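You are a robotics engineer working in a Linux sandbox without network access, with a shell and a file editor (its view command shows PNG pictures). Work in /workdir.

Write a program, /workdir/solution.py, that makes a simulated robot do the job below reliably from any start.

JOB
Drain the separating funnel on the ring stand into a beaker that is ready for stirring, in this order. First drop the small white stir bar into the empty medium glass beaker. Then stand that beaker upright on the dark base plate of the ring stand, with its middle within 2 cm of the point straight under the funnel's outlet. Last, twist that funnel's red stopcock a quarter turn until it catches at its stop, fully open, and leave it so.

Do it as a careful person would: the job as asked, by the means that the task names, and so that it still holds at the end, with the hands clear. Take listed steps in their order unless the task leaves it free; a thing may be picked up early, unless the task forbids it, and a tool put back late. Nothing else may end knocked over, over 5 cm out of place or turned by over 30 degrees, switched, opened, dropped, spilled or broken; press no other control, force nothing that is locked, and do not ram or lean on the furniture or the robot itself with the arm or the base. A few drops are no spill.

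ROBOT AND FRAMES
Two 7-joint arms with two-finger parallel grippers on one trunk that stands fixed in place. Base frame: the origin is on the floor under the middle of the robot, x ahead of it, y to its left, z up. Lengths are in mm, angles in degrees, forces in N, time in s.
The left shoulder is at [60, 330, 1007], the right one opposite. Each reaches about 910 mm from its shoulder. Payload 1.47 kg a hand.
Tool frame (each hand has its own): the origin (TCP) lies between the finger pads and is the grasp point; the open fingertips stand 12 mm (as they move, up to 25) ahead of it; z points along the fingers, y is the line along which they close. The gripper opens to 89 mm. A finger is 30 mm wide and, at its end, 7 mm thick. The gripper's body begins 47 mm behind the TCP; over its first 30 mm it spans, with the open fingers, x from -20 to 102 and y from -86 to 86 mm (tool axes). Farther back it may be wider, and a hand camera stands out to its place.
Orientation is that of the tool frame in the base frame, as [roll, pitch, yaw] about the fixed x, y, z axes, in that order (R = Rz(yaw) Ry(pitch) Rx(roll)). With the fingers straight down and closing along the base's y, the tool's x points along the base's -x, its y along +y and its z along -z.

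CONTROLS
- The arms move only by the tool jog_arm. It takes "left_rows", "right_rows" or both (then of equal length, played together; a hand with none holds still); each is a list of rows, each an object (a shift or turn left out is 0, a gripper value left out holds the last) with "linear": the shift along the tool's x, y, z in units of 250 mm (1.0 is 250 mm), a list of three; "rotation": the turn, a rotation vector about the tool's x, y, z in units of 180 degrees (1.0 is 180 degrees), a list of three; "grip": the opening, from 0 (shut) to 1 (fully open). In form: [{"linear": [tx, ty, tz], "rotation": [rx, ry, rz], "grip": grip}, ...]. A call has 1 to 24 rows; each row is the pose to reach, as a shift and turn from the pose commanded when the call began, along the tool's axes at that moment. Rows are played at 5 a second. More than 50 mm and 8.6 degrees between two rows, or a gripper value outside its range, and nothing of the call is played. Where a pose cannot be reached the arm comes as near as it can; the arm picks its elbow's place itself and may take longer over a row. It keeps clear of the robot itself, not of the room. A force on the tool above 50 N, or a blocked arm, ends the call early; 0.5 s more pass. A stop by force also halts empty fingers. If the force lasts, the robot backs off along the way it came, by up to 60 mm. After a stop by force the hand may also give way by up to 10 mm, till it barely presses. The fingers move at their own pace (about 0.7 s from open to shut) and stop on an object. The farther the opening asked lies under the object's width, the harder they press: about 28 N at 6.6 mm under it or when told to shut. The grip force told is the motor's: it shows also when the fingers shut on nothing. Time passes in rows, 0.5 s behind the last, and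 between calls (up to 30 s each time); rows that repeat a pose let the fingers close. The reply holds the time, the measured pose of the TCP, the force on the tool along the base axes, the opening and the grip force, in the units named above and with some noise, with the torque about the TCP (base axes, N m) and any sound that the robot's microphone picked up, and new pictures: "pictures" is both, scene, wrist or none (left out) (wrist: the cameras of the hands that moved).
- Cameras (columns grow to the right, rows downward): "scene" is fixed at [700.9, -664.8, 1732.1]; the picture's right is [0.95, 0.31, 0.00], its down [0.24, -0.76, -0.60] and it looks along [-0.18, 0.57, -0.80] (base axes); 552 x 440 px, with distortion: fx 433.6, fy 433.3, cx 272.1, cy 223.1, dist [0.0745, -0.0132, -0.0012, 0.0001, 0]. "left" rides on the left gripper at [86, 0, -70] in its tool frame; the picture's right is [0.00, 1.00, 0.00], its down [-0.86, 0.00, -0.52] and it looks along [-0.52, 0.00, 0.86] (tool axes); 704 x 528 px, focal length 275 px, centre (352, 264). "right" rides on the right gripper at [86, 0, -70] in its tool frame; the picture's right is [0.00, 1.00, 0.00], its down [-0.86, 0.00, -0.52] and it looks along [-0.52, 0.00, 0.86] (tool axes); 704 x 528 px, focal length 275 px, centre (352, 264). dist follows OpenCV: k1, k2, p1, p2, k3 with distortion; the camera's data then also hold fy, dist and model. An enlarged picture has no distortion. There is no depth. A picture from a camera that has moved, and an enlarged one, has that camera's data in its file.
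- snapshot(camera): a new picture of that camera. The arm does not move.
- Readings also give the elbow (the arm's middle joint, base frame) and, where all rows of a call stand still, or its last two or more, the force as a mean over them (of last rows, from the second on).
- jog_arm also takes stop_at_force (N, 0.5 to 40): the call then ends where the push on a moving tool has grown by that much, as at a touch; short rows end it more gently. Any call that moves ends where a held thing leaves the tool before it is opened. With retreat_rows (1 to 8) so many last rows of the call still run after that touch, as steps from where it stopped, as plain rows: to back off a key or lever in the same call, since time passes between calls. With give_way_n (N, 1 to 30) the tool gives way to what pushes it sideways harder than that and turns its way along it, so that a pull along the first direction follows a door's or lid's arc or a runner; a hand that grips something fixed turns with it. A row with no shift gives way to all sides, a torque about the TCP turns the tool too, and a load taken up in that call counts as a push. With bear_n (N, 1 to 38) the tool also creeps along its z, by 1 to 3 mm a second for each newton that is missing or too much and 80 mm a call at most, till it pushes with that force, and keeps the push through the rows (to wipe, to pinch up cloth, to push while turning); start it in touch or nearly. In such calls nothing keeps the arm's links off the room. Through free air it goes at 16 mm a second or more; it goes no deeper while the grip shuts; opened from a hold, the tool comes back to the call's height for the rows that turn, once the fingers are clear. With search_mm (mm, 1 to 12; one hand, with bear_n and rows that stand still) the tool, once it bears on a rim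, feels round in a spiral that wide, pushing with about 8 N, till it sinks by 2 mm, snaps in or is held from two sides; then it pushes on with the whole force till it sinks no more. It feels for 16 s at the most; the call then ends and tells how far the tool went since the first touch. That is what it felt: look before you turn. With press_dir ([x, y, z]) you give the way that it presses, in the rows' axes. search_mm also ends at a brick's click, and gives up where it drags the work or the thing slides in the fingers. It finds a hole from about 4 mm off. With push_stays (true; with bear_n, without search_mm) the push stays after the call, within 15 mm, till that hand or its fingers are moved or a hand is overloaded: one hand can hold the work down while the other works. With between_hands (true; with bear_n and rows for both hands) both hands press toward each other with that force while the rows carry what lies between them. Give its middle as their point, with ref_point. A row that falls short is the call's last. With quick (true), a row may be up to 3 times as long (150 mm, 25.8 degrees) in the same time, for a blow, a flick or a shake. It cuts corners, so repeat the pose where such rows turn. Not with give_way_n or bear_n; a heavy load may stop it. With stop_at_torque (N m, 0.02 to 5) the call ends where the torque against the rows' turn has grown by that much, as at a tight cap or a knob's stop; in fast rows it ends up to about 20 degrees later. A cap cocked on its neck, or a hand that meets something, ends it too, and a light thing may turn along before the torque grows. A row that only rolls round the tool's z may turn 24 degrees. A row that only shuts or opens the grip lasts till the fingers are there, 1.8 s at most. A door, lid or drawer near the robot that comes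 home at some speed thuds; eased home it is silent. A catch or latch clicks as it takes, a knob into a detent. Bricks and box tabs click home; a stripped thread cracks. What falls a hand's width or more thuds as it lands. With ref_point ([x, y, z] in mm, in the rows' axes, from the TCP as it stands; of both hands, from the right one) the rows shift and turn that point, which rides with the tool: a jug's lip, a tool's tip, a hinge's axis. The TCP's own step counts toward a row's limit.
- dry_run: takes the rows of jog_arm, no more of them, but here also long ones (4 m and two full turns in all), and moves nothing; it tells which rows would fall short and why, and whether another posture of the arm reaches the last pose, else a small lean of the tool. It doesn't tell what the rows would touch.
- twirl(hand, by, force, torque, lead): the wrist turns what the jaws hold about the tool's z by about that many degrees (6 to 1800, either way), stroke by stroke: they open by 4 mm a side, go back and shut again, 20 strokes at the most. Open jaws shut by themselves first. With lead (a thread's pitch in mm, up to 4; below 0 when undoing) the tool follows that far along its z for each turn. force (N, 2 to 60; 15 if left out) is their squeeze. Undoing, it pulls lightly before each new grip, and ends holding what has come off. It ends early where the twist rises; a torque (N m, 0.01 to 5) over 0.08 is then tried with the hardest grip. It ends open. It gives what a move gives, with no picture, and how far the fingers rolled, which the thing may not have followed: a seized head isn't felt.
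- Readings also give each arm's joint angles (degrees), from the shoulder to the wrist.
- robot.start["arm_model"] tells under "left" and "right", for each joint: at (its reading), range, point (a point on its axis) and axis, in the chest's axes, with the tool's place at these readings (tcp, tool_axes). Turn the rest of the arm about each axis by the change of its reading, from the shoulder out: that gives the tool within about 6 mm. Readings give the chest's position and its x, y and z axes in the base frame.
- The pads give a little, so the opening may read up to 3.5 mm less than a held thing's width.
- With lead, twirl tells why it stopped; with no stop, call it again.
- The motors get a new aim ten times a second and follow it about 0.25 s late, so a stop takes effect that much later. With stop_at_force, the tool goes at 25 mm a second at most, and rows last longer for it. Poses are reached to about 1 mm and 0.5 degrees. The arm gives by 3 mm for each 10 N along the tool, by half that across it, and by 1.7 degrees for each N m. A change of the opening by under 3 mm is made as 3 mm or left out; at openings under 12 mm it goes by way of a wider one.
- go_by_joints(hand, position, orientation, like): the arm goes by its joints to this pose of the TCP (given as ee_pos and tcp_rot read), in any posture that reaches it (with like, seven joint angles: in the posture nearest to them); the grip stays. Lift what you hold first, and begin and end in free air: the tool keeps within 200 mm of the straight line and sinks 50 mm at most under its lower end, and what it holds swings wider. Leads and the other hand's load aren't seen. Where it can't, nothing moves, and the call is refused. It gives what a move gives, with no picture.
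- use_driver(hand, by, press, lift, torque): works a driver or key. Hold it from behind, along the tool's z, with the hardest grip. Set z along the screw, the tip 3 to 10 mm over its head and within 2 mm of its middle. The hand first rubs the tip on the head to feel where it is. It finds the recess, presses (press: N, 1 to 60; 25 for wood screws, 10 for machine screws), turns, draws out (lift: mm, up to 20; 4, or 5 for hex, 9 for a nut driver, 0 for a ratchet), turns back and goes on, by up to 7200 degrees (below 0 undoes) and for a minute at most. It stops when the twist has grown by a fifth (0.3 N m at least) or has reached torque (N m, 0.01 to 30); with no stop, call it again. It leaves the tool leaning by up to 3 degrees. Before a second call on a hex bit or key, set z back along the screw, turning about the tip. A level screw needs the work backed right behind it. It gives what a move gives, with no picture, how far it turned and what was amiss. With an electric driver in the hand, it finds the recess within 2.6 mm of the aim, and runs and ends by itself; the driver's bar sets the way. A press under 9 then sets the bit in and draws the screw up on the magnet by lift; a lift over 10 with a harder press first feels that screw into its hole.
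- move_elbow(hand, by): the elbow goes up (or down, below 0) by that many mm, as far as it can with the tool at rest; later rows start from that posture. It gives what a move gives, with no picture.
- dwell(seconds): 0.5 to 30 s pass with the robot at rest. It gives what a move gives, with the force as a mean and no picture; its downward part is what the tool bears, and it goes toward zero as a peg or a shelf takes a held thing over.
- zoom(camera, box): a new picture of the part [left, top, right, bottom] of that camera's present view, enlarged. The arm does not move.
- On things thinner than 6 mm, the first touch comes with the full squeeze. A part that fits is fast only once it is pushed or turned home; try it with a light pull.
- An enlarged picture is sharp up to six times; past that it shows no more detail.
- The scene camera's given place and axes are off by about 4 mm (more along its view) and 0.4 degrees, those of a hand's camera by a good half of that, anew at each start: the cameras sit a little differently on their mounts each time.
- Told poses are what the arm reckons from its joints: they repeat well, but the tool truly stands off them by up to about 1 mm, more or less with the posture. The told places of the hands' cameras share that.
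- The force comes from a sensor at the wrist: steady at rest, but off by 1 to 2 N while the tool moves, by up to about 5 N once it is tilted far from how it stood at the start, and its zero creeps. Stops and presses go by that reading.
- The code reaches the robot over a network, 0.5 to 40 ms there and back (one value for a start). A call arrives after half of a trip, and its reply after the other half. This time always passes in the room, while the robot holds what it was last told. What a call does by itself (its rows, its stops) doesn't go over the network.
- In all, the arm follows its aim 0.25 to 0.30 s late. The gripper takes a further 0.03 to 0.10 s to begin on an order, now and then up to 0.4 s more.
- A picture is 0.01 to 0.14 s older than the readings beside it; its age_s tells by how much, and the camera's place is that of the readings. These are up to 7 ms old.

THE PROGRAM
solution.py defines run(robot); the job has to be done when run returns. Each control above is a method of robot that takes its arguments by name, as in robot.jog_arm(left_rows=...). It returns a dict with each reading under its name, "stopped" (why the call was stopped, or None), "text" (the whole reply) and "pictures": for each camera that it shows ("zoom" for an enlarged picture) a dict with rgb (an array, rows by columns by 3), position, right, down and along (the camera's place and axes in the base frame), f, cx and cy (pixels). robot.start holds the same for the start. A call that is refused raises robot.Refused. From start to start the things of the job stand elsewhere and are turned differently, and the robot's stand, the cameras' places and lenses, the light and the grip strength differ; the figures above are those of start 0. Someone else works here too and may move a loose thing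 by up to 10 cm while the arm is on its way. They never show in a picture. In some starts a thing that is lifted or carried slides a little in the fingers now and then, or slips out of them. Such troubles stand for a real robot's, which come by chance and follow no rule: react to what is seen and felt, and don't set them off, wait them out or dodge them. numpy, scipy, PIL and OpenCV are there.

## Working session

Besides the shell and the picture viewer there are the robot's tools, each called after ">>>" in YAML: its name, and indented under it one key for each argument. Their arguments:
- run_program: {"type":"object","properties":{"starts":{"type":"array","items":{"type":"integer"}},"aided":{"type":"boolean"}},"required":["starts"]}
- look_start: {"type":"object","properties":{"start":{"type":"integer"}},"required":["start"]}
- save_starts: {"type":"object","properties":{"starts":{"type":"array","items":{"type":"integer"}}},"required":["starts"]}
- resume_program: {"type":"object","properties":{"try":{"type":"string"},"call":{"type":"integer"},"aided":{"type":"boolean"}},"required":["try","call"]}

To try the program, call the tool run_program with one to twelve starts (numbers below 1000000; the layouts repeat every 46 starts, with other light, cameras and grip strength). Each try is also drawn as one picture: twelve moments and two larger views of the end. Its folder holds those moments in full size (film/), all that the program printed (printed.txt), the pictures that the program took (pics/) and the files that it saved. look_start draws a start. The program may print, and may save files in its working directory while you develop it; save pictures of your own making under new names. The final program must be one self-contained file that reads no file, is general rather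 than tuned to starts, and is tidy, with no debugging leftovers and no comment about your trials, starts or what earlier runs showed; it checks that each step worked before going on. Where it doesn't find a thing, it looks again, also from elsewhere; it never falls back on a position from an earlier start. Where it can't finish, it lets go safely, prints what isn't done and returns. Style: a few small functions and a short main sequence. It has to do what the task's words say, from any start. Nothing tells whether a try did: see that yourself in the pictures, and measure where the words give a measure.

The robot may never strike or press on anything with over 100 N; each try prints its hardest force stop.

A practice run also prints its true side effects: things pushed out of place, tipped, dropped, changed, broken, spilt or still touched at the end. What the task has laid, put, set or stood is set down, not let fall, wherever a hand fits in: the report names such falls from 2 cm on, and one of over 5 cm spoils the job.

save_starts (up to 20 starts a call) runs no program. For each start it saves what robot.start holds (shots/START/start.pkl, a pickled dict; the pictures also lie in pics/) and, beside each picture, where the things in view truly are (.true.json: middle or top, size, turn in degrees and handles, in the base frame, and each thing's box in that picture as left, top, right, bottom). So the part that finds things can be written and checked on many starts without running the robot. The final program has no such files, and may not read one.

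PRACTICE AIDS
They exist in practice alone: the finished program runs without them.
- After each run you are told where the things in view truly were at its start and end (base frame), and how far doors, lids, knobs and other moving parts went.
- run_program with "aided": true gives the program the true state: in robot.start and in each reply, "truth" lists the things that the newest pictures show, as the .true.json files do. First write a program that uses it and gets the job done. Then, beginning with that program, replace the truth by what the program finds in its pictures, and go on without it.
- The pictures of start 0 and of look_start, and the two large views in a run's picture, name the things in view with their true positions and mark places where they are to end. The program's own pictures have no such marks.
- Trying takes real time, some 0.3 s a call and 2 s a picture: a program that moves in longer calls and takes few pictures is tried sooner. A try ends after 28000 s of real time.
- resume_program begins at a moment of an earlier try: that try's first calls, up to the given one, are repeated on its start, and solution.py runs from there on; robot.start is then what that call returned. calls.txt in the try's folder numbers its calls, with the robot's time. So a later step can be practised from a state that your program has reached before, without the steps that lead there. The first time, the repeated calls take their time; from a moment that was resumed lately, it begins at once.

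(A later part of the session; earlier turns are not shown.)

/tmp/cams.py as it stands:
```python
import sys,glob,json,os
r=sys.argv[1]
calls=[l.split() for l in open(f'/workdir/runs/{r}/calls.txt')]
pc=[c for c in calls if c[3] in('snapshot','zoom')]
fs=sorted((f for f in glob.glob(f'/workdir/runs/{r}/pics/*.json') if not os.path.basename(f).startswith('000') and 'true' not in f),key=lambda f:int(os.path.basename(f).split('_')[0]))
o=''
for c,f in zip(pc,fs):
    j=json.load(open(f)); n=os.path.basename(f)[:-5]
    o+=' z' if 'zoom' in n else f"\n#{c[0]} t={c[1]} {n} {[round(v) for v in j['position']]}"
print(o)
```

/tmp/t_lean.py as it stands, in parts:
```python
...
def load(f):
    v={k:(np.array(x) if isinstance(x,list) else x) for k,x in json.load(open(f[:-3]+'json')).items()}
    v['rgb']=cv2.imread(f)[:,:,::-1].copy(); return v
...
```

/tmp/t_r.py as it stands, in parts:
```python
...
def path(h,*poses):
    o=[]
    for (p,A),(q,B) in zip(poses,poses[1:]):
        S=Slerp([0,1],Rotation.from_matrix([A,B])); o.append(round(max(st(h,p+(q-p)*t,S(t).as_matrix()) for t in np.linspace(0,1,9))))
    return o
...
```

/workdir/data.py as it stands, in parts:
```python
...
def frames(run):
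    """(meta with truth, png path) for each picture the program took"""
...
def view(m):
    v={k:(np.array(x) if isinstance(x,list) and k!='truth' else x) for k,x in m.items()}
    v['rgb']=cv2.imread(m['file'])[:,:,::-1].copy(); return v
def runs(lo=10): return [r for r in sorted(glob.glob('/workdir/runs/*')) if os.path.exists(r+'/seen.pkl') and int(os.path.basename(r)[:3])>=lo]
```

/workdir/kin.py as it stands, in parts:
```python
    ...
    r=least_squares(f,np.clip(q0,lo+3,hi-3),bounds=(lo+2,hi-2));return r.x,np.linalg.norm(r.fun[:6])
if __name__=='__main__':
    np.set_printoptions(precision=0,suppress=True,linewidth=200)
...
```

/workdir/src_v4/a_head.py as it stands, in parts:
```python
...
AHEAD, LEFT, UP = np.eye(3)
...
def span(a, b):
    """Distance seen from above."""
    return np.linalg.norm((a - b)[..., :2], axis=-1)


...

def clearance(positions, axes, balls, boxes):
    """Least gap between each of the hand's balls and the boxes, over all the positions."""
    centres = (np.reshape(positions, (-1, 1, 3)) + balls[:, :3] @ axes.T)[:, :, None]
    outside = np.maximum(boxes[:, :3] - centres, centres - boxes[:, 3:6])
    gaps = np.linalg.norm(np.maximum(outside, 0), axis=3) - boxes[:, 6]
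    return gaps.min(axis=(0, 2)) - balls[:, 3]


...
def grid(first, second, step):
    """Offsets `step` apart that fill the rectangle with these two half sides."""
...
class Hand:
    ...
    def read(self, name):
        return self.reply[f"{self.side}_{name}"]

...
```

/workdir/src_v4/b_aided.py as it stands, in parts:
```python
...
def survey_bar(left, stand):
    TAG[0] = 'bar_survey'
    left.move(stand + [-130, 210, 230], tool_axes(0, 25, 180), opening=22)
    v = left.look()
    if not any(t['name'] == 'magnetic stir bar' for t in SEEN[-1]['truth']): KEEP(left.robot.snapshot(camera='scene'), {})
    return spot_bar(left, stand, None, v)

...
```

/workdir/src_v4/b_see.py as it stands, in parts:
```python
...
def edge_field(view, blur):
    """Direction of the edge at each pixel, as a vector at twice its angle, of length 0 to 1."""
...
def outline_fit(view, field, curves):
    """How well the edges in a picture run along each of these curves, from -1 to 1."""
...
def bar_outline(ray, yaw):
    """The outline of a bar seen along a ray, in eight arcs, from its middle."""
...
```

>>> run_program:
  starts: [150,151,152,153,154,155,156,157,158,159,160,161]

```text
start 150: the program ran to its end; ended at 335 s after 281 calls; force stops 0; side effects: none; picture: runs/029_start150/film.png
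truly, at the start (base frame, mm): magnetic stir bar middle [704.0, 207.0, 904.0], turned -41.0 degrees; medium glass beaker middle [652.0, -260.0, 947.0], turned -172.0 degrees; ring stand base top [740.0, 70.0, 912.0], turned -90.0 degrees; ring stand stopcock middle [734.0, 70.0, 1084.0], turned to 0.0 degrees (shut 0.0, open 90.0); separating funnel middle [740.0, 70.0, 1161.0], turned 0.0 degrees
truly, at the end (base frame, mm): magnetic stir bar middle [744.0, 74.0, 920.0], turned -29.0 degrees; medium glass beaker middle [739.0, 69.0, 959.0], turned -152.0 degrees; ring stand base top [740.0, 70.0, 912.0], turned -90.0 degrees; ring stand stopcock middle [734.0, 70.0, 1085.0], turned to 90.0 degrees (shut 0.0, open 90.0); separating funnel middle [740.0, 70.0, 1163.0], turned 0.0 degrees; ring stand middle [770.0, 70.0, 1150.0], turned -90.0 degrees; glass cloth middle [752.0, 398.0, 901.0], its own corners [[621.0, 515.0, 903.0], [633.0, 276.0, 901.0], [875.0, 286.0, 902.0], [863.0, 525.0, 901.0]], 100% lying open; dispenser head middle [790.0, -230.0, 1022.0], turned -90.0 degrees; dispenser piston middle [830.0, -230.0, 1166.0], slid to -0.0 (shut 0.0, open 30.0); dye bottle middle [830.0, -230.0, 992.0], turned -90.0 degrees
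truly, parts that move: ring stand stopcock turns from 0 (shut) to 90 (open) degrees: 0 at the start, 0 to 90 on the way, 90 at the end; dispenser piston slides from 0 (shut) to 30 (open) mm: -0 at the start, -0 to -0 on the way, -0 at the end

start 151: the program ran to its end; ended at 194 s after 144 calls; force stops 0; side effects: none; picture: runs/029_start151/film.png
truly, at the start (base frame, mm): magnetic stir bar middle [609.0, 268.0, 904.0], turned -68.0 degrees; medium glass beaker middle [742.0, -74.0, 947.0], turned 146.0 degrees; ring stand base top [740.0, 70.0, 912.0], turned -90.0 degrees; ring stand stopcock middle [734.0, 70.0, 1084.0], turned to 0.0 degrees (shut 0.0, open 90.0); separating funnel middle [740.0, 70.0, 1161.0], turned 0.0 degrees
truly, at the end (base frame, mm): magnetic stir bar middle [754.0, 68.0, 920.0], turned -28.0 degrees; medium glass beaker middle [741.0, 72.0, 959.0], turned 162.0 degrees; ring stand base top [740.0, 70.0, 912.0], turned -90.0 degrees; ring stand stopcock middle [734.0, 70.0, 1085.0], turned to 90.0 degrees (shut 0.0, open 90.0); separating funnel middle [740.0, 70.0, 1163.0], turned 0.0 degrees; ring stand middle [770.0, 70.0, 1150.0], turned -90.0 degrees; glass cloth middle [752.0, 398.0, 901.0], its own corners [[621.0, 515.0, 903.0], [633.0, 276.0, 901.0], [875.0, 286.0, 902.0], [863.0, 525.0, 901.0]], 100% lying open; dispenser head middle [790.0, -230.0, 1022.0], turned -90.0 degrees; dispenser piston middle [830.0, -230.0, 1166.0], slid to -0.0 (shut 0.0, open 30.0); dye bottle middle [830.0, -230.0, 992.0], turned -90.0 degrees
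truly, parts that move: ring stand stopcock turns from 0 (shut) to 90 (open) degrees: 0 at the start, 0 to 90 on the way, 90 at the end; dispenser piston slides from 0 (shut) to 30 (open) mm: -0 at the start, -0 to -0 on the way, -0 at the end

start 152: the program ran to its end; ended at 189 s after 144 calls; force stops 0; side effects: none; picture: runs/029_start152/film.png
truly, at the start (base frame, mm): magnetic stir bar middle [620.0, 118.0, 904.0], turned 54.0 degrees; medium glass beaker middle [652.0, -304.0, 947.0], turned -43.0 degrees; ring stand base top [740.0, 20.0, 912.0], turned -90.0 degrees; ring stand stopcock middle [734.0, 20.0, 1084.0], turned to 0.0 degrees (shut 0.0, open 90.0); separating funnel middle [740.0, 20.0, 1161.0], turned 0.0 degrees
truly, at the end (base frame, mm): magnetic stir bar middle [745.0, 25.0, 920.0], turned -13.0 degrees; medium glass beaker middle [745.0, 21.0, 959.0], turned -18.0 degrees; ring stand base top [740.0, 20.0, 912.0], turned -90.0 degrees; ring stand stopcock middle [734.0, 20.0, 1085.0], turned to 90.0 degrees (shut 0.0, open 90.0); separating funnel middle [740.0, 20.0, 1163.0], turned 0.0 degrees; ring stand middle [770.0, 20.0, 1150.0], turned -90.0 degrees; glass cloth middle [752.0, 348.0, 901.0], its own corners [[621.0, 465.0, 903.0], [633.0, 226.0, 901.0], [875.0, 236.0, 902.0], [863.0, 475.0, 901.0]], 100% lying open; dispenser head middle [789.0, -280.0, 1022.0], turned -90.0 degrees; dispenser piston middle [830.0, -280.0, 1166.0], slid to -0.0 (shut 0.0, open 30.0); dye bottle middle [830.0, -280.0, 992.0], turned -90.0 degrees
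truly, parts that move: ring stand stopcock turns from 0 (shut) to 90 (open) degrees: 0 at the start, 0 to 90 on the way, 90 at the end; dispenser piston slides from 0 (shut) to 30 (open) mm: -0 at the start, -0 to -0 on the way, -0 at the end

start 153: the program ran to its end; ended at 181 s after 137 calls; force stops 0; side effects: none; picture: runs/029_start153/film.png
truly, at the start (base frame, mm): magnetic stir bar middle [566.0, 69.0, 904.0], turned 159.0 degrees; medium glass beaker middle [707.0, -155.0, 947.0], turned -91.0 degrees; ring stand base top [690.0, 20.0, 912.0], turned -90.0 degrees; ring stand stopcock middle [684.0, 20.0, 1084.0], turned to 0.0 degrees (shut 0.0, open 90.0); separating funnel middle [690.0, 20.0, 1161.0], turned 0.0 degrees; dispenser piston middle [780.0, -280.0, 1166.0], slid to -0.0 (shut 0.0, open 30.0)
truly, at the end (base frame, mm): magnetic stir bar middle [695.0, 15.0, 920.0], turned 112.0 degrees; medium glass beaker middle [689.0, 20.0, 959.0], turned -78.0 degrees; ring stand base top [690.0, 20.0, 912.0], turned -90.0 degrees; ring stand stopcock middle [684.0, 20.0, 1085.0], turned to 90.0 degrees (shut 0.0, open 90.0); separating funnel middle [690.0, 20.0, 1163.0], turned 0.0 degrees; ring stand middle [720.0, 20.0, 1150.0], turned -90.0 degrees; glass cloth middle [702.0, 348.0, 901.0], its own corners [[571.0, 465.0, 903.0], [583.0, 226.0, 901.0], [825.0, 236.0, 902.0], [813.0, 475.0, 901.0]], 100% lying open; dispenser head middle [740.0, -280.0, 1022.0], turned -90.0 degrees; dispenser piston middle [780.0, -280.0, 1166.0], slid to -0.0 (shut 0.0, open 30.0); dye bottle middle [780.0, -280.0, 992.0], turned -90.0 degrees
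truly, parts that move: ring stand stopcock turns from 0 (shut) to 90 (open) degrees: 0 at the start, 0 to 90 on the way, 90 at the end; dispenser piston slides from 0 (shut) to 30 (open) mm: -0 at the start, -0 to -0 on the way, -0 at the end

start 154: the program ran to its end; ended at 225 s after 172 calls; force stops 0; side effects: none; picture: runs/029_start154/film.png
truly, at the start (base frame, mm): magnetic stir bar middle [878.0, 119.0, 904.0], turned 93.0 degrees; medium glass beaker middle [687.0, -202.0, 947.0], turned -94.0 degrees; ring stand base top [740.0, 20.0, 912.0], turned -90.0 degrees; ring stand stopcock middle [734.0, 20.0, 1084.0], turned to 0.0 degrees (shut 0.0, open 90.0); separating funnel middle [740.0, 20.0, 1161.0], turned 0.0 degrees
truly, at the end (base frame, mm): magnetic stir bar middle [750.0, 15.0, 920.0], turned 149.0 degrees; medium glass beaker middle [738.0, 20.0, 959.0], turned -77.0 degrees; ring stand base top [740.0, 20.0, 912.0], turned -90.0 degrees; ring stand stopcock middle [734.0, 20.0, 1085.0], turned to 90.0 degrees (shut 0.0, open 90.0); separating funnel middle [740.0, 20.0, 1163.0], turned 0.0 degrees; ring stand middle [770.0, 20.0, 1150.0], turned -90.0 degrees; glass cloth middle [752.0, 348.0, 901.0], its own corners [[621.0, 465.0, 903.0], [633.0, 226.0, 901.0], [875.0, 236.0, 902.0], [863.0, 475.0, 901.0]], 100% lying open; dispenser head middle [789.0, -280.0, 1022.0], turned -90.0 degrees; dispenser piston middle [830.0, -280.0, 1166.0], slid to -0.0 (shut 0.0, open 30.0); dye bottle middle [830.0, -280.0, 992.0], turned -90.0 degrees
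truly, parts that move: ring stand stopcock turns from 0 (shut) to 90 (open) degrees: 0 at the start, 0 to 90 on the way, 90 at the end; dispenser piston slides from 0 (shut) to 30 (open) mm: -0 at the start, -0 to -0 on the way, -0 at the end

start 155: the program ran to its end; ended at 248 s after 188 calls; force stops 0; side effects: none; picture: runs/029_start155/film.png
truly, at the start (base frame, mm): magnetic stir bar middle [897.0, 213.0, 904.0], turned -59.0 degrees; medium glass beaker middle [836.0, -73.0, 947.0], turned -49.0 degrees; ring stand base top [790.0, 70.0, 912.0], turned -90.0 degrees; ring stand stopcock middle [784.0, 70.0, 1084.0], turned to 0.0 degrees (shut 0.0, open 90.0)
truly, at the end (base frame, mm): magnetic stir bar middle [799.0, 65.0, 920.0], turned -29.0 degrees; medium glass beaker middle [790.0, 70.0, 959.0], turned -35.0 degrees; ring stand base top [790.0, 70.0, 912.0], turned -90.0 degrees; ring stand stopcock middle [784.0, 70.0, 1085.0], turned to 90.0 degrees (shut 0.0, open 90.0); separating funnel middle [790.0, 70.0, 1163.0], turned 0.0 degrees; ring stand middle [820.0, 70.0, 1150.0], turned -90.0 degrees; glass cloth middle [802.0, 398.0, 901.0], its own corners [[671.0, 515.0, 903.0], [683.0, 276.0, 901.0], [925.0, 286.0, 902.0], [913.0, 525.0, 901.0]], 100% lying open; dispenser head middle [840.0, -230.0, 1022.0], turned -90.0 degrees; dispenser piston middle [880.0, -230.0, 1166.0], slid to -0.0 (shut 0.0, open 30.0); dye bottle middle [880.0, -230.0, 992.0], turned -90.0 degrees
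truly, parts that move: ring stand stopcock turns from 0 (shut) to 90 (open) degrees: 0 at the start, 0 to 90 on the way, 90 at the end; dispenser piston slides from 0 (shut) to 30 (open) mm: -0 at the start, -0 to -0 on the way, -0 at the end

start 156: the program ran to its end; ended at 207 s after 155 calls; force stops 0; side effects: none; picture: runs/029_start156/film.png
truly, at the start (base frame, mm): magnetic stir bar middle [711.0, 123.0, 904.0], turned -136.0 degrees; medium glass beaker middle [635.0, -345.0, 947.0], turned 170.0 degrees; ring stand base top [740.0, 20.0, 912.0], turned -90.0 degrees; ring stand stopcock middle [734.0, 20.0, 1084.0], turned to 0.0 degrees (shut 0.0, open 90.0); separating funnel middle [740.0, 20.0, 1161.0], turned 0.0 degrees
truly, at the end (base frame, mm): magnetic stir bar middle [754.0, 15.0, 920.0], turned 148.0 degrees; medium glass beaker middle [741.0, 20.0, 959.0], turned -163.0 degrees; ring stand base top [740.0, 20.0, 912.0], turned -90.0 degrees; ring stand stopcock middle [734.0, 20.0, 1085.0], turned to 90.0 degrees (shut 0.0, open 90.0); separating funnel middle [740.0, 20.0, 1163.0], turned 0.0 degrees; ring stand middle [770.0, 20.0, 1150.0], turned -90.0 degrees; glass cloth middle [752.0, 348.0, 901.0], its own corners [[621.0, 465.0, 903.0], [633.0, 226.0, 901.0], [875.0, 236.0, 902.0], [863.0, 475.0, 901.0]], 100% lying open; dispenser head middle [789.0, -280.0, 1022.0], turned -90.0 degrees; dispenser piston middle [830.0, -280.0, 1166.0], slid to -0.0 (shut 0.0, open 30.0); dye bottle middle [830.0, -280.0, 992.0], turned -90.0 degrees
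truly, parts that move: ring stand stopcock turns from 0 (shut) to 90 (open) degrees: 0 at the start, 0 to 90 on the way, 90 at the end; dispenser piston slides from 0 (shut) to 30 (open) mm: -0 at the start, -0 to -0 on the way, -0 at the end

start 157: the program ran to its end; ended at 185 s after 139 calls; force stops 0; side effects: none; picture: runs/029_start157/film.png
truly, at the start (base frame, mm): magnetic stir bar middle [657.0, 206.0, 904.0], turned -72.0 degrees; medium glass beaker middle [783.0, -149.0, 947.0], turned 56.0 degrees; ring stand base top [740.0, 20.0, 912.0], turned -90.0 degrees; ring stand stopcock middle [734.0, 20.0, 1084.0], turned to 0.0 degrees (shut 0.0, open 90.0); separating funnel middle [740.0, 20.0, 1161.0], turned 0.0 degrees
truly, at the end (base frame, mm): magnetic stir bar middle [746.0, 23.0, 920.0], turned -42.0 degrees; medium glass beaker middle [737.0, 19.0, 959.0], turned 69.0 degrees; ring stand base top [740.0, 20.0, 912.0], turned -90.0 degrees; ring stand stopcock middle [734.0, 20.0, 1085.0], turned to 90.0 degrees (shut 0.0, open 90.0); separating funnel middle [740.0, 20.0, 1163.0], turned 0.0 degrees; ring stand middle [770.0, 20.0, 1150.0], turned -90.0 degrees; glass cloth middle [752.0, 348.0, 901.0], its own corners [[621.0, 465.0, 903.0], [633.0, 226.0, 901.0], [875.0, 236.0, 902.0], [863.0, 475.0, 901.0]], 100% lying open; dispenser head middle [790.0, -280.0, 1022.0], turned -90.0 degrees; dispenser piston middle [830.0, -280.0, 1166.0], slid to -0.0 (shut 0.0, open 30.0); dye bottle middle [830.0, -280.0, 992.0], turned -90.0 degrees
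truly, parts that move: ring stand stopcock turns from 0 (shut) to 90 (open) degrees: 0 at the start, 0 to 90 on the way, 90 at the end; dispenser piston slides from 0 (shut) to 30 (open) mm: -0 at the start, -0 to -0 on the way, -0 at the end

start 158: the program ran to its end; ended at 142 s after 114 calls; force stops 0; side effects: none; picture: runs/029_start158/film.png
truly, at the start (base frame, mm): magnetic stir bar middle [678.0, 228.0, 904.0], turned 4.0 degrees; medium glass beaker middle [631.0, -127.0, 947.0], turned -159.0 degrees; ring stand base top [740.0, 70.0, 912.0], turned -90.0 degrees; ring stand stopcock middle [734.0, 70.0, 1084.0], turned to 0.0 degrees (shut 0.0, open 90.0); separating funnel middle [740.0, 70.0, 1161.0], turned 0.0 degrees
truly, at the end (base frame, mm): magnetic stir bar middle [746.0, 63.0, 920.0], turned -31.0 degrees; medium glass beaker middle [736.0, 69.0, 959.0], turned -152.0 degrees; ring stand base top [740.0, 70.0, 912.0], turned -90.0 degrees; ring stand stopcock middle [734.0, 70.0, 1085.0], turned to 90.0 degrees (shut 0.0, open 90.0); separating funnel middle [740.0, 70.0, 1163.0], turned 0.0 degrees; ring stand middle [770.0, 70.0, 1150.0], turned -90.0 degrees; glass cloth middle [752.0, 398.0, 901.0], its own corners [[621.0, 515.0, 903.0], [633.0, 276.0, 901.0], [875.0, 286.0, 902.0], [863.0, 525.0, 901.0]], 100% lying open; dispenser head middle [790.0, -230.0, 1022.0], turned -90.0 degrees; dispenser piston middle [830.0, -230.0, 1166.0], slid to -0.0 (shut 0.0, open 30.0); dye bottle middle [830.0, -230.0, 992.0], turned -90.0 degrees
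truly, parts that move: ring stand stopcock turns from 0 (shut) to 90 (open) degrees: 0 at the start, 0 to 90 on the way, 90 at the end; dispenser piston slides from 0 (shut) to 30 (open) mm: -0 at the start, -0 to -0 on the way, -0 at the end

start 159: the program ran to its end; ended at 179 s after 137 calls; force stops 0; side effects: none; picture: runs/029_start159/film.png
truly, at the start (base frame, mm): magnetic stir bar middle [750.0, 175.0, 904.0], turned 139.0 degrees; medium glass beaker middle [769.0, -132.0, 947.0], turned 95.0 degrees; ring stand base top [740.0, 20.0, 912.0], turned -90.0 degrees; ring stand stopcock middle [734.0, 20.0, 1084.0], turned to 0.0 degrees (shut 0.0, open 90.0); separating funnel middle [740.0, 20.0, 1161.0], turned 0.0 degrees
truly, at the end (base frame, mm): magnetic stir bar middle [736.0, 6.0, 920.0], turned 151.0 degrees; medium glass beaker middle [739.0, 20.0, 959.0], turned 109.0 degrees; ring stand base top [740.0, 20.0, 912.0], turned -90.0 degrees; ring stand stopcock middle [734.0, 20.0, 1085.0], turned to 90.0 degrees (shut 0.0, open 90.0); separating funnel middle [740.0, 20.0, 1163.0], turned 0.0 degrees; ring stand middle [770.0, 20.0, 1150.0], turned -90.0 degrees; glass cloth middle [752.0, 348.0, 901.0], its own corners [[621.0, 465.0, 903.0], [633.0, 226.0, 901.0], [875.0, 236.0, 902.0], [863.0, 475.0, 901.0]], 100% lying open; dispenser head middle [789.0, -280.0, 1022.0], turned -90.0 degrees; dispenser piston middle [830.0, -280.0, 1166.0], slid to -0.0 (shut 0.0, open 30.0); dye bottle middle [830.0, -280.0, 992.0], turned -90.0 degrees
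truly, parts that move: ring stand stopcock turns from 0 (shut) to 90 (open) degrees: 0 at the start, 0 to 90 on the way, 90 at the end; dispenser piston slides from 0 (shut) to 30 (open) mm: -0 at the start, -0 to -0 on the way, -0 at the end

start 160: the program ran to its end; ended at 232 s after 172 calls; force stops 0; side effects: none; picture: runs/029_start160/film.png
truly, at the start (base frame, mm): magnetic stir bar middle [661.0, 344.0, 904.0], turned -98.0 degrees; medium glass beaker middle [692.0, -277.0, 947.0], turned 51.0 degrees; ring stand base top [790.0, 20.0, 912.0], turned -90.0 degrees; ring stand stopcock middle [784.0, 20.0, 1084.0], turned to 0.0 degrees (shut 0.0, open 90.0)
truly, at the end (base frame, mm): magnetic stir bar middle [776.0, 27.0, 920.0], turned 147.0 degrees; medium glass beaker middle [783.0, 19.0, 959.0], turned 70.0 degrees; ring stand base top [790.0, 20.0, 912.0], turned -90.0 degrees; ring stand stopcock middle [784.0, 20.0, 1085.0], turned to 90.0 degrees (shut 0.0, open 90.0); separating funnel middle [790.0, 20.0, 1163.0], turned 0.0 degrees; ring stand middle [820.0, 20.0, 1150.0], turned -90.0 degrees; glass cloth middle [802.0, 348.0, 901.0], its own corners [[671.0, 465.0, 903.0], [683.0, 226.0, 901.0], [925.0, 236.0, 902.0], [913.0, 475.0, 901.0]], 100% lying open; dispenser head middle [839.0, -280.0, 1022.0], turned -90.0 degrees; dispenser piston middle [880.0, -280.0, 1166.0], slid to -0.0 (shut 0.0, open 30.0); dye bottle middle [880.0, -280.0, 992.0], turned -90.0 degrees
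truly, parts that move: ring stand stopcock turns from 0 (shut) to 90 (open) degrees: 0 at the start, 0 to 90 on the way, 90 at the end; dispenser piston slides from 0 (shut) to 30 (open) mm: -0 at the start, -0 to -0 on the way, -0 at the end

start 161: the program ran to its end; ended at 188 s after 145 calls; force stops 0; side effects: none; picture: runs/029_start161/film.png
truly, at the start (base frame, mm): magnetic stir bar middle [696.0, 145.0, 904.0], turned 172.0 degrees; medium glass beaker middle [752.0, -191.0, 947.0], turned 105.0 degrees; ring stand base top [740.0, -30.0, 912.0], turned -90.0 degrees; ring stand stopcock middle [734.0, -30.0, 1084.0], turned to 0.0 degrees (shut 0.0, open 90.0); separating funnel middle [740.0, -30.0, 1161.0], turned 0.0 degrees
truly, at the end (base frame, mm): magnetic stir bar middle [759.0, -42.0, 920.0], turned 60.0 degrees; medium glass beaker middle [741.0, -30.0, 959.0], turned 117.0 degrees; ring stand base top [740.0, -30.0, 912.0], turned -90.0 degrees; ring stand stopcock middle [734.0, -30.0, 1085.0], turned to 90.0 degrees (shut 0.0, open 90.0); separating funnel middle [740.0, -30.0, 1163.0], turned 0.0 degrees; ring stand middle [770.0, -30.0, 1150.0], turned -90.0 degrees; glass cloth middle [752.0, 298.0, 901.0], its own corners [[621.0, 415.0, 903.0], [633.0, 176.0, 901.0], [875.0, 186.0, 902.0], [863.0, 425.0, 901.0]], 100% lying open; dispenser head middle [789.0, -330.0, 1022.0], turned -90.0 degrees; dispenser piston middle [830.0, -330.0, 1166.0], slid to -0.0 (shut 0.0, open 30.0); dye bottle middle [830.0, -330.0, 992.0], turned -90.0 degrees
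truly, parts that move: ring stand stopcock turns from 0 (shut) to 90 (open) degrees: 0 at the start, 0 to 90 on the way, 90 at the end; dispenser piston slides from 0 (shut) to 30 (open) mm: -0 at the start, -0 to -0 on the way, -0 at the end
```

```bash
cd /workdir && cat runs/029_start150/printed.txt | tail -5; python3 /tmp/cams.py runs/029_start150 | cut -c1-120 | head -70; head -5 runs/029_start150/calls.txt
```

```text
1 3.5 s go_by_joints
2 5.3 s jog_arm
3 6.3 s dwell
4 6.3 s snapshot
5 6.3 s zoomTraceback (most recent call last):
  File "/tmp/cams.py", line 3, in <module>
    calls=[l.split() for l in open(f'/workdir/runs/{r}/calls.txt')]
                              ~~~~^^^^^^^^^^^^^^^^^^^^^^^^^^^^^^^^
FileNotFoundError: [Errno 2] No such file or directory: '/workdir/runs/runs/029_start150/calls.txt'
```

View /workdir/runs/029_start150/film.png

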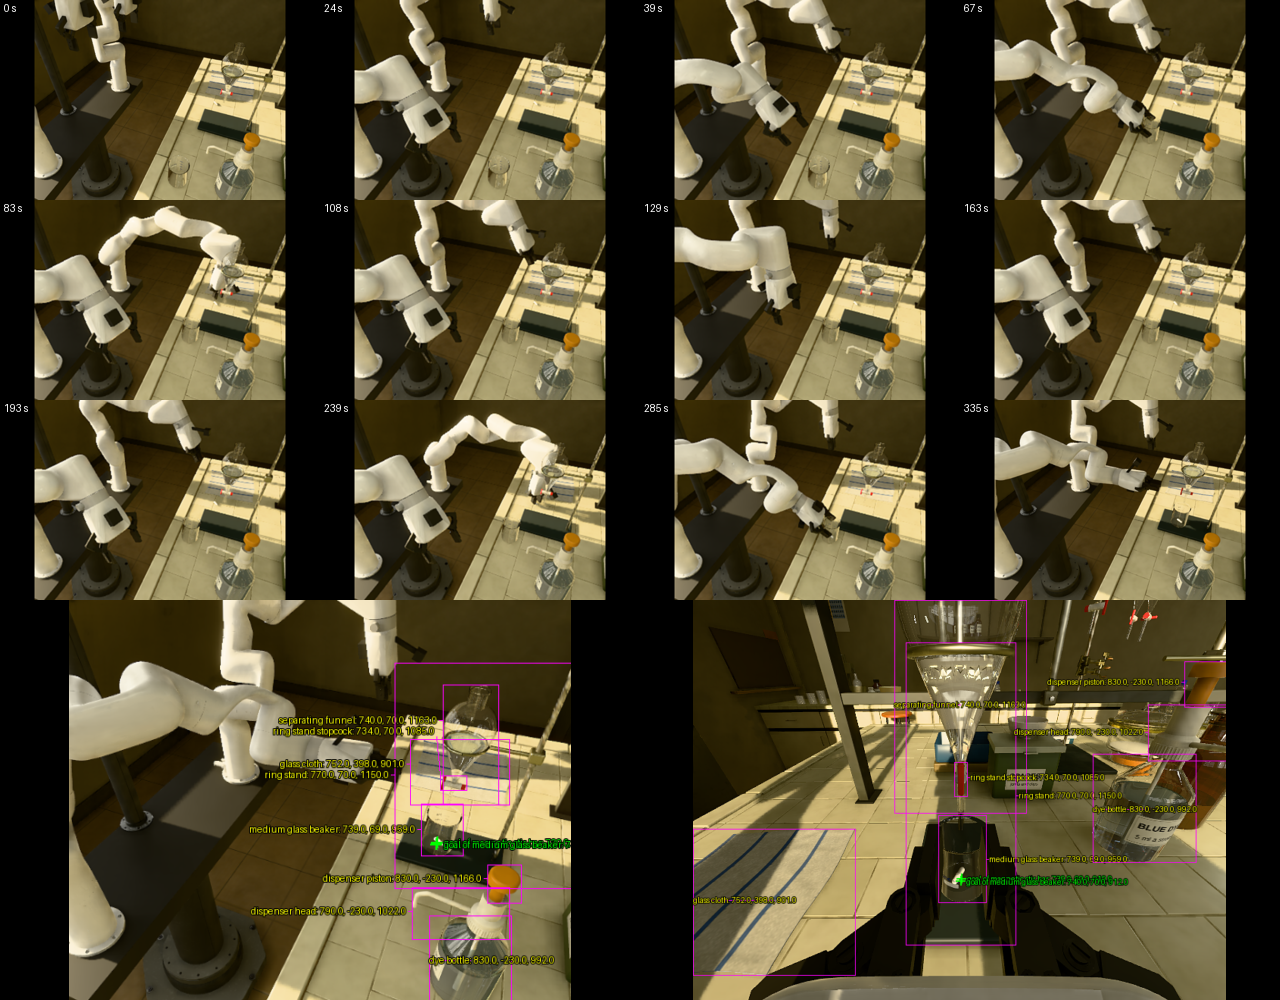

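```bash
cd /workdir && python3 /tmp/cams.py 029_start150 | cut -c1-120 | head -70
```

```text
#4 t=6.3 005_right [291, -131, 1268] z
#8 t=10.6 010_right [470, 78, 1194] z
#12 t=13.8 014_right [548, 79, 999] z
#16 t=18.1 019_right [550, 165, 1084] z
#23 t=28.6 028_right [476, -167, 1174] z
#30 t=36.0 036_left [601, 235, 1235] z
#34 t=40.2 041_right [455, -214, 1061] z
#38 t=43.0 045_right [490, -222, 1013] z
#50 t=70.8 061_right [438, -74, 1061] z
#61 t=84.3 075_left [768, 150, 1040] z z z z z z z
#74 t=96.4 090_right [477, -166, 1174] z
#81 t=104.7 098_left [601, 234, 1236] z
#90 t=115.7 109_left [769, 150, 1040] z z z z z z z
#103 t=126.8 123_right [476, -167, 1174] z
#110 t=134.0 131_left [601, 234, 1235] z
#119 t=144.9 142_left [769, 150, 1041] z z z z z z z
#132 t=156.3 156_right [476, -166, 1174] z
#139 t=163.7 164_left [602, 235, 1236] z
#148 t=174.8 174_left [769, 150, 1040] z z z z z z z
#161 t=186.4 188_right [477, -166, 1174] z
#168 t=193.7 196_left [601, 234, 1235] z
#177 t=204.7 206_left [772, 152, 1039] z z z z z z z
#190 t=216.1 220_right [476, -165, 1174] z
#197 t=223.7 227_left [601, 234, 1236] z
#206 t=234.8 237_left [768, 148, 1040] z
#222 t=259.4 255_left [703, -91, 1119] z
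#230 t=269.7 264_left [641, -56, 1170]
#235 t=277.5 269_right [440, -73, 1061] z
#239 t=280.2 273_right [475, -70, 1014] z
#251 t=304.0 287_right [538, 32, 1074] z
#255 t=307.1 291_right [459, 69, 1192] z
#259 t=310.2 295_right [539, 68, 999] z
#263 t=314.5 299_right [539, 155, 1084] z
#266 t=315.5 302_right [539, 155, 1084] z
#269 t=317.1 306_right [539, 155, 1084] z
#280 t=335.1 318_right [536, 69, 1172] z
```

```bash
cd /workdir && python3 -c "
import cv2,numpy as np
r='runs/029_start150/pics/'
a=[cv2.imread(r+f) for f in ('037_zoom.png','075_left.png','076_zoom.png','238_zoom.png')]
a=[cv2.resize(x,(704,528)) for x in a]
cv2.imwrite('/tmp/m.png',np.vstack([np.hstack(a[:2]),np.hstack(a[2:])]))"
```

```text
(no output)
```

View /tmp/m.png

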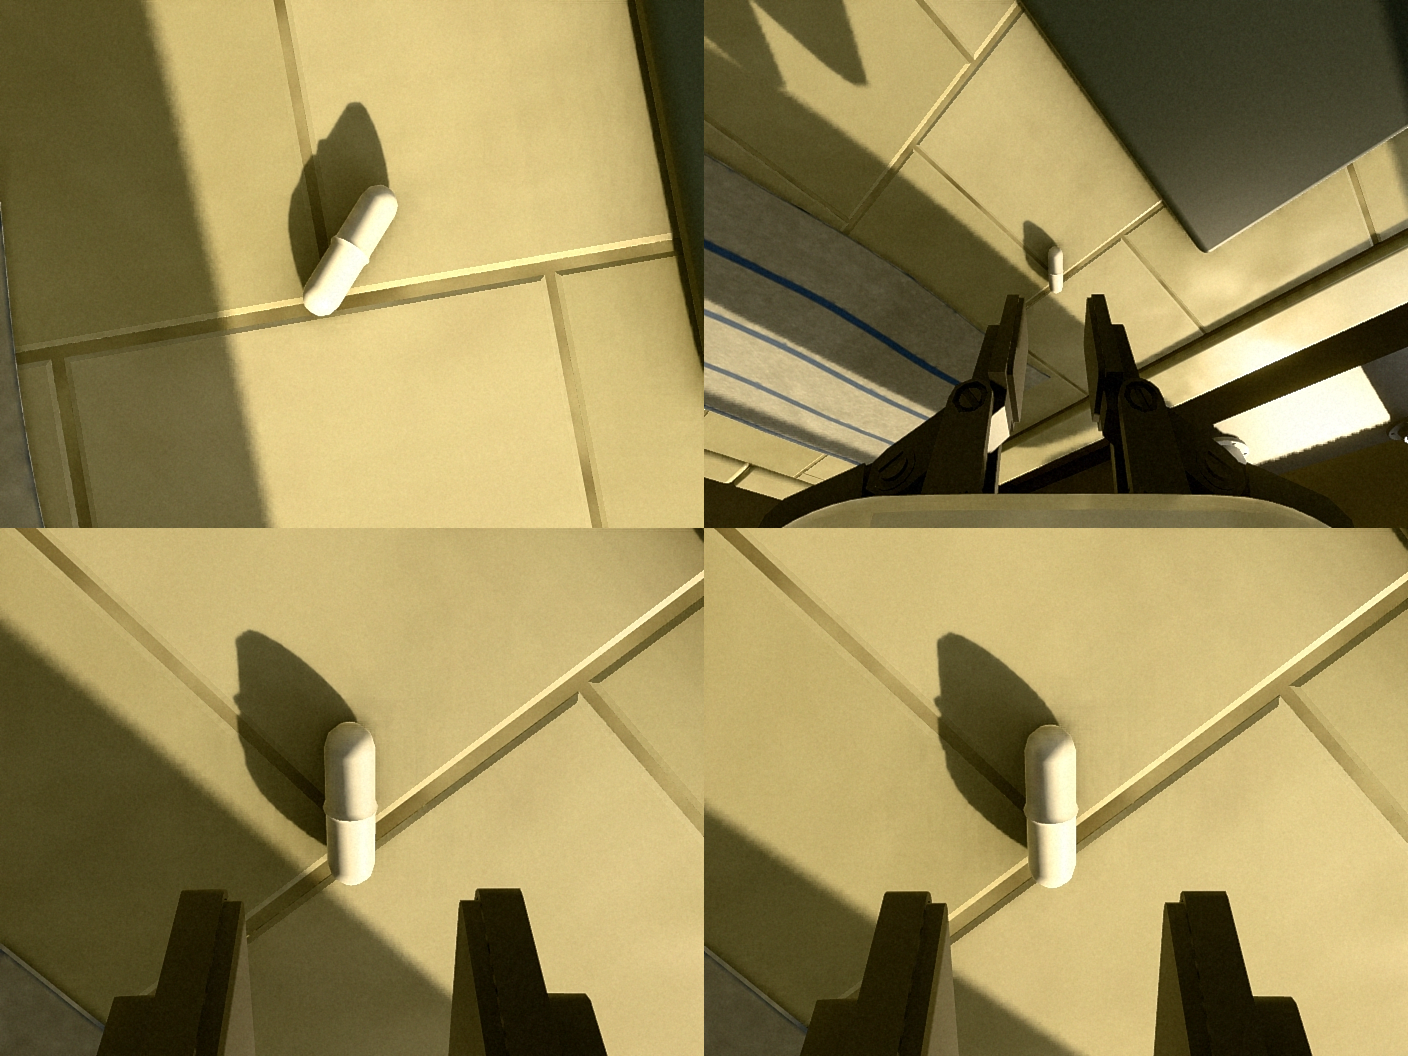

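```bash
cd /workdir && cat runs/029_start150/pics/076_zoom.json; cat > /tmp/t_bar2.py <<'EOF'
import sys,time,pickle; sys.path.insert(0,'/workdir')
from data import *
exec(open('/workdir/src/a_head.py').read()+open('/workdir/src/b_see.py').read())
def fit(view, near, blur, yaws=np.arange(0,180,3)):
    places = near + grid(11 * AHEAD, 11 * LEFT, .5).reshape(-1, 3)
    ray, centres = near - view["position"], places[:, None] + BAR_RADIUS * UP
    field = edge_field(view, max(blur * view["f"] / np.linalg.norm(ray), 1))
    fits = np.array([[outline_fit(view, field, centres + arc) for arc in bar_outline(ray, yaw)] for yaw in yaws])
    scores = np.exp(np.log(np.maximum(fits, .1)).mean(axis=1))
    turn, best = np.unravel_index(scores.argmax(), scores.shape)
    return scores.max(), places[best], yaws[turn], fits[turn,:,best].round(2)
def centre(v,z):
    h,w=v['rgb'].shape[:2]
    ray=v['along']+(w/2-v['cx'])/v['f']*v['right']+(h/2-v['cy'])/v['f']*v['down']
    return v['position']+ray*(z-v['position'][2])/ray[2]
if __name__=='__main__':
  for f in ('037','076','110','238'):
    j=json.load(open(f'/workdir/runs/029_start150/pics/{f}_zoom.json'))
    v={k:(np.array(x) if isinstance(x,list) else x) for k,x in j.items()}; v['rgb']=cv2.imread(f'/workdir/runs/029_start150/pics/{f}_zoom.png')[:,:,::-1].copy()
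    g=centre(v,900.)
    for BAR_RADIUS,BAR_LENGTH in ((3.9,30),(3.7,30),(4.1,30),(3.9,29),(3.9,31)):
        print(f,BAR_RADIUS,BAR_LENGTH,[round(fit(v,g,b)[0],2) for b in (.18,.25,.35,.5)],fit(v,g,.25)[1:])
EOF
python3 /tmp/t_bar2.py
```

```text
{"position": [768.1, 149.7, 1040.0], "right": [-0.6683, -0.744, 0.0005], "down": [-0.6369, 0.5724, 0.5165], "along": [-0.3845, 0.345, -0.8562], "f": 960.9, "cx": 352.0, "cy": 255.3, "age_s": 0.03}037 3.9 30 [np.float64(0.84), np.float64(0.84), np.float64(0.8), np.float64(0.77)] (array([704.19662431, 207.34802224, 900.        ]), np.int64(138), array([0.59, 0.69, 0.97, 0.99, 0.96, 0.7 , 0.96, 0.97]))
037 3.7 30 [np.float64(0.84), np.float64(0.83), np.float64(0.81), np.float64(0.8)] (array([704.69662431, 206.84802224, 900.        ]), np.int64(138), array([0.58, 0.76, 0.98, 0.98, 0.95, 0.64, 0.94, 0.93]))
037 4.1 30 [np.float64(0.82), np.float64(0.82), np.float64(0.79), np.float64(0.76)] (array([704.19662431, 206.84802224, 900.        ]), np.int64(138), array([0.6 , 0.86, 0.98, 0.97, 0.95, 0.57, 0.81, 0.96]))
037 3.9 29 [np.float64(0.71), np.float64(0.74), np.float64(0.76), np.float64(0.77)] (array([704.19662431, 206.84802224, 900.        ]), np.int64(141), array([0.48, 0.57, 0.94, 0.99, 0.83, 0.64, 0.73, 0.95]))
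037 3.9 31 [np.float64(0.81), np.float64(0.82), np.float64(0.8), np.float64(0.75)] (array([704.19662431, 206.84802224, 900.        ]), np.int64(138), array([0.67, 0.79, 0.97, 0.97, 0.96, 0.5 , 0.93, 0.9 ]))
076 3.9 30 [np.float64(0.64), np.float64(0.66), np.float64(0.6), np.float64(0.55)] (array([703.93582435, 207.77392059, 900.        ]), np.int64(138), array([0.2 , 0.38, 0.7 , 0.98, 0.83, 0.89, 0.93, 0.98]))
076 3.7 30 [np.float64(0.56), np.float64(0.59), np.float64(0.56), np.float64(0.56)] (array([703.43582435, 207.27392059, 900.        ]), np.int64(141), array([0.01, 0.43, 0.72, 0.98, 0.84, 0.88, 0.82, 0.77]))
076 4.1 30 [np.float64(0.71), np.float64(0.67), np.float64(0.61), np.float64(0.53)] (array([703.43582435, 207.77392059, 900.        ]), np.int64(138), array([0.29, 0.31, 0.85, 0.99, 0.97, 0.64, 0.85, 0.98]))
076 3.9 29 [np.float64(0.52), np.float64(0.53), np.float64(0.54), np.float64(0.53)] (array([702.93582435, 208.77392059, 900.        ]), np.int64(141), array([ 0.4 , -0.51,  0.81,  0.77,  0.96,  0.32,  0.95,  0.92]))
076 3.9 31 [np.float64(0.81), np.float64(0.74), np.float64(0.66), np.float64(0.56)] (array([703.93582435, 207.77392059, 900.        ]), np.int64(138), array([0.28, 0.5 , 0.81, 0.98, 0.95, 0.94, 0.94, 0.99]))
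110 3.9 30 [np.float64(0.65), np.float64(0.66), np.float64(0.6), np.float64(0.54)] (array([704.03825526, 207.62462698, 900.        ]), np.int64(138), array([0.19, 0.37, 0.71, 0.99, 0.86, 0.88, 0.94, 0.98]))
110 3.7 30 [np.float64(0.56), np.float64(0.58), np.float64(0.56), np.float64(0.56)] (array([704.03825526, 207.62462698, 900.        ]), np.int64(138), array([0.07, 0.38, 0.78, 0.97, 0.67, 0.89, 0.83, 0.96]))
110 4.1 30 [np.float64(0.72), np.float64(0.68), np.float64(0.61), np.float64(0.54)] (array([703.53825526, 207.62462698, 900.        ]), np.int64(138), array([0.3 , 0.41, 0.85, 0.98, 0.97, 0.59, 0.86, 0.97]))
110 3.9 29 [np.float64(0.51), np.float64(0.55), np.float64(0.54), np.float64(0.53)] (array([704.03825526, 207.12462698, 900.        ]), np.int64(138), array([-0.21,  0.36,  0.88,  0.99,  0.44,  0.74,  0.92,  0.9 ]))
110 3.9 31 [np.float64(0.8), np.float64(0.73), np.float64(0.66), np.float64(0.55)] (array([704.03825526, 207.62462698, 900.        ]), np.int64(138), array([0.29, 0.46, 0.8 , 0.99, 0.94, 0.92, 0.93, 0.98]))
238 3.9 30 [np.float64(0.71), np.float64(0.69), np.float64(0.63), np.float64(0.58)] (array([703.21863192, 208.18665396, 900.        ]), np.int64(138), array([0.37, 0.41, 0.94, 0.99, 0.97, 0.49, 0.89, 0.93]))
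238 3.7 30 [np.float64(0.63), np.float64(0.64), np.float64(0.6), np.float64(0.63)] (array([703.21863192, 208.18665396, 900.        ]), np.int64(138), array([0.34, 0.29, 0.83, 0.99, 0.98, 0.49, 0.91, 0.79]))
238 4.1 30 [np.float64(0.71), np.float64(0.69), np.float64(0.64), np.float64(0.58)] (array([703.21863192, 208.18665396, 900.        ]), np.int64(138), array([0.35, 0.45, 0.93, 0.97, 0.97, 0.48, 0.84, 0.97]))
238 3.9 29 [np.float64(0.61), np.float64(0.59), np.float64(0.57), np.float64(0.59)] (array([703.21863192, 208.68665396, 900.        ]), np.int64(141), array([ 0.39, -0.54,  0.91,  0.94,  0.96,  0.53,  0.91,  0.93]))
238 3.9 31 [np.float64(0.75), np.float64(0.69), np.float64(0.65), np.float64(0.58)] (array([703.21863192, 208.18665396, 900.        ]), np.int64(138), array([0.26, 0.46, 0.9 , 0.99, 0.94, 0.63, 0.9 , 0.92]))
```

```bash
cd /workdir && cat > /tmp/t_bar3.py <<'EOF'
import sys; sys.argv=sys.argv; src=open('/tmp/t_bar2.py').read().split("if __name__")[0]; exec(src)
part=int(sys.argv[1])
items=[]
for r in runs(12):
    if int(os.path.basename(r)[:3]) not in (12,13,14,15,26,27): continue
    fr=frames(r)
    for i,m in enumerate(fr):
        if 'zoom' not in m['file'] or 'magnetic stir bar' not in m['T'] or m['tag']!='spot_bar': continue
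        items.append(m)
res=[]
CFG=[(3.9,30,.25),(4.0,30.5,.25),(4.0,31,.25),(4.0,30.5,.18),(4.0,31,.18)]
for m in items[part::2]:
    v=view(m); b=m['T']['magnetic stir bar']; c=np.array(b['centre'],float)
    g=centre(v,900. if c[2]<910 or c[2]>917 else 912.); off=span(g,c); d=np.linalg.norm(v['position']-c)
    kind='false' if off>32 else 'skip' if off>10 or c[2]>906 else 'near' if d<200 else 'far'
    if kind=='skip': continue
    row=[]
    for BAR_RADIUS,BAR_LENGTH,bl in CFG:
        yaws=np.arange(0,180,3) if kind=='false' else np.arange(0,180,3)[abs((np.arange(0,180,3)-b['yaw']+90)%180-90)<12]
        row.append(fit(v,g,bl,yaws)[0])
    res.append((kind,m['file'],row))
pickle.dump(res,open(f'/tmp/bar3_{part}.pkl','wb'))
EOF
export OMP_NUM_THREADS=1; (timeout 560 python3 /tmp/t_bar3.py 0 & timeout 560 python3 /tmp/t_bar3.py 1; wait); python3 -c "
import pickle,numpy as np
r=pickle.load(open('/tmp/bar3_0.pkl','rb'))+pickle.load(open('/tmp/bar3_1.pkl','rb'))
for k in ('far','near','false'):
    a=np.array([x[2] for x in r if x[0]==k]); print(k,len(a))
    for p in ((0,3,10,50) if k!='false' else (100,99,95,50)): print('  ',p,np.percentile(a,p,axis=0).round(2))
"
```

```text
far 98
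   0 [0.79 0.75 0.7  0.75 0.65]
   3 [0.79 0.78 0.72 0.75 0.67]
   10 [0.82 0.8  0.74 0.8  0.73]
   50 [0.86 0.85 0.81 0.85 0.81]
near 99
   0 [0.71 0.63 0.61 0.57 0.57]
   3 [0.75 0.68 0.68 0.63 0.61]
   10 [0.79 0.79 0.71 0.74 0.65]
   50 [0.87 0.86 0.84 0.85 0.82]
false 105
   100 [0.61 0.62 0.63 0.62 0.63]
   99 [0.61 0.61 0.62 0.61 0.62]
   95 [0.57 0.57 0.58 0.56 0.56]
   50 [0.44 0.42 0.42 0.41 0.42]
```

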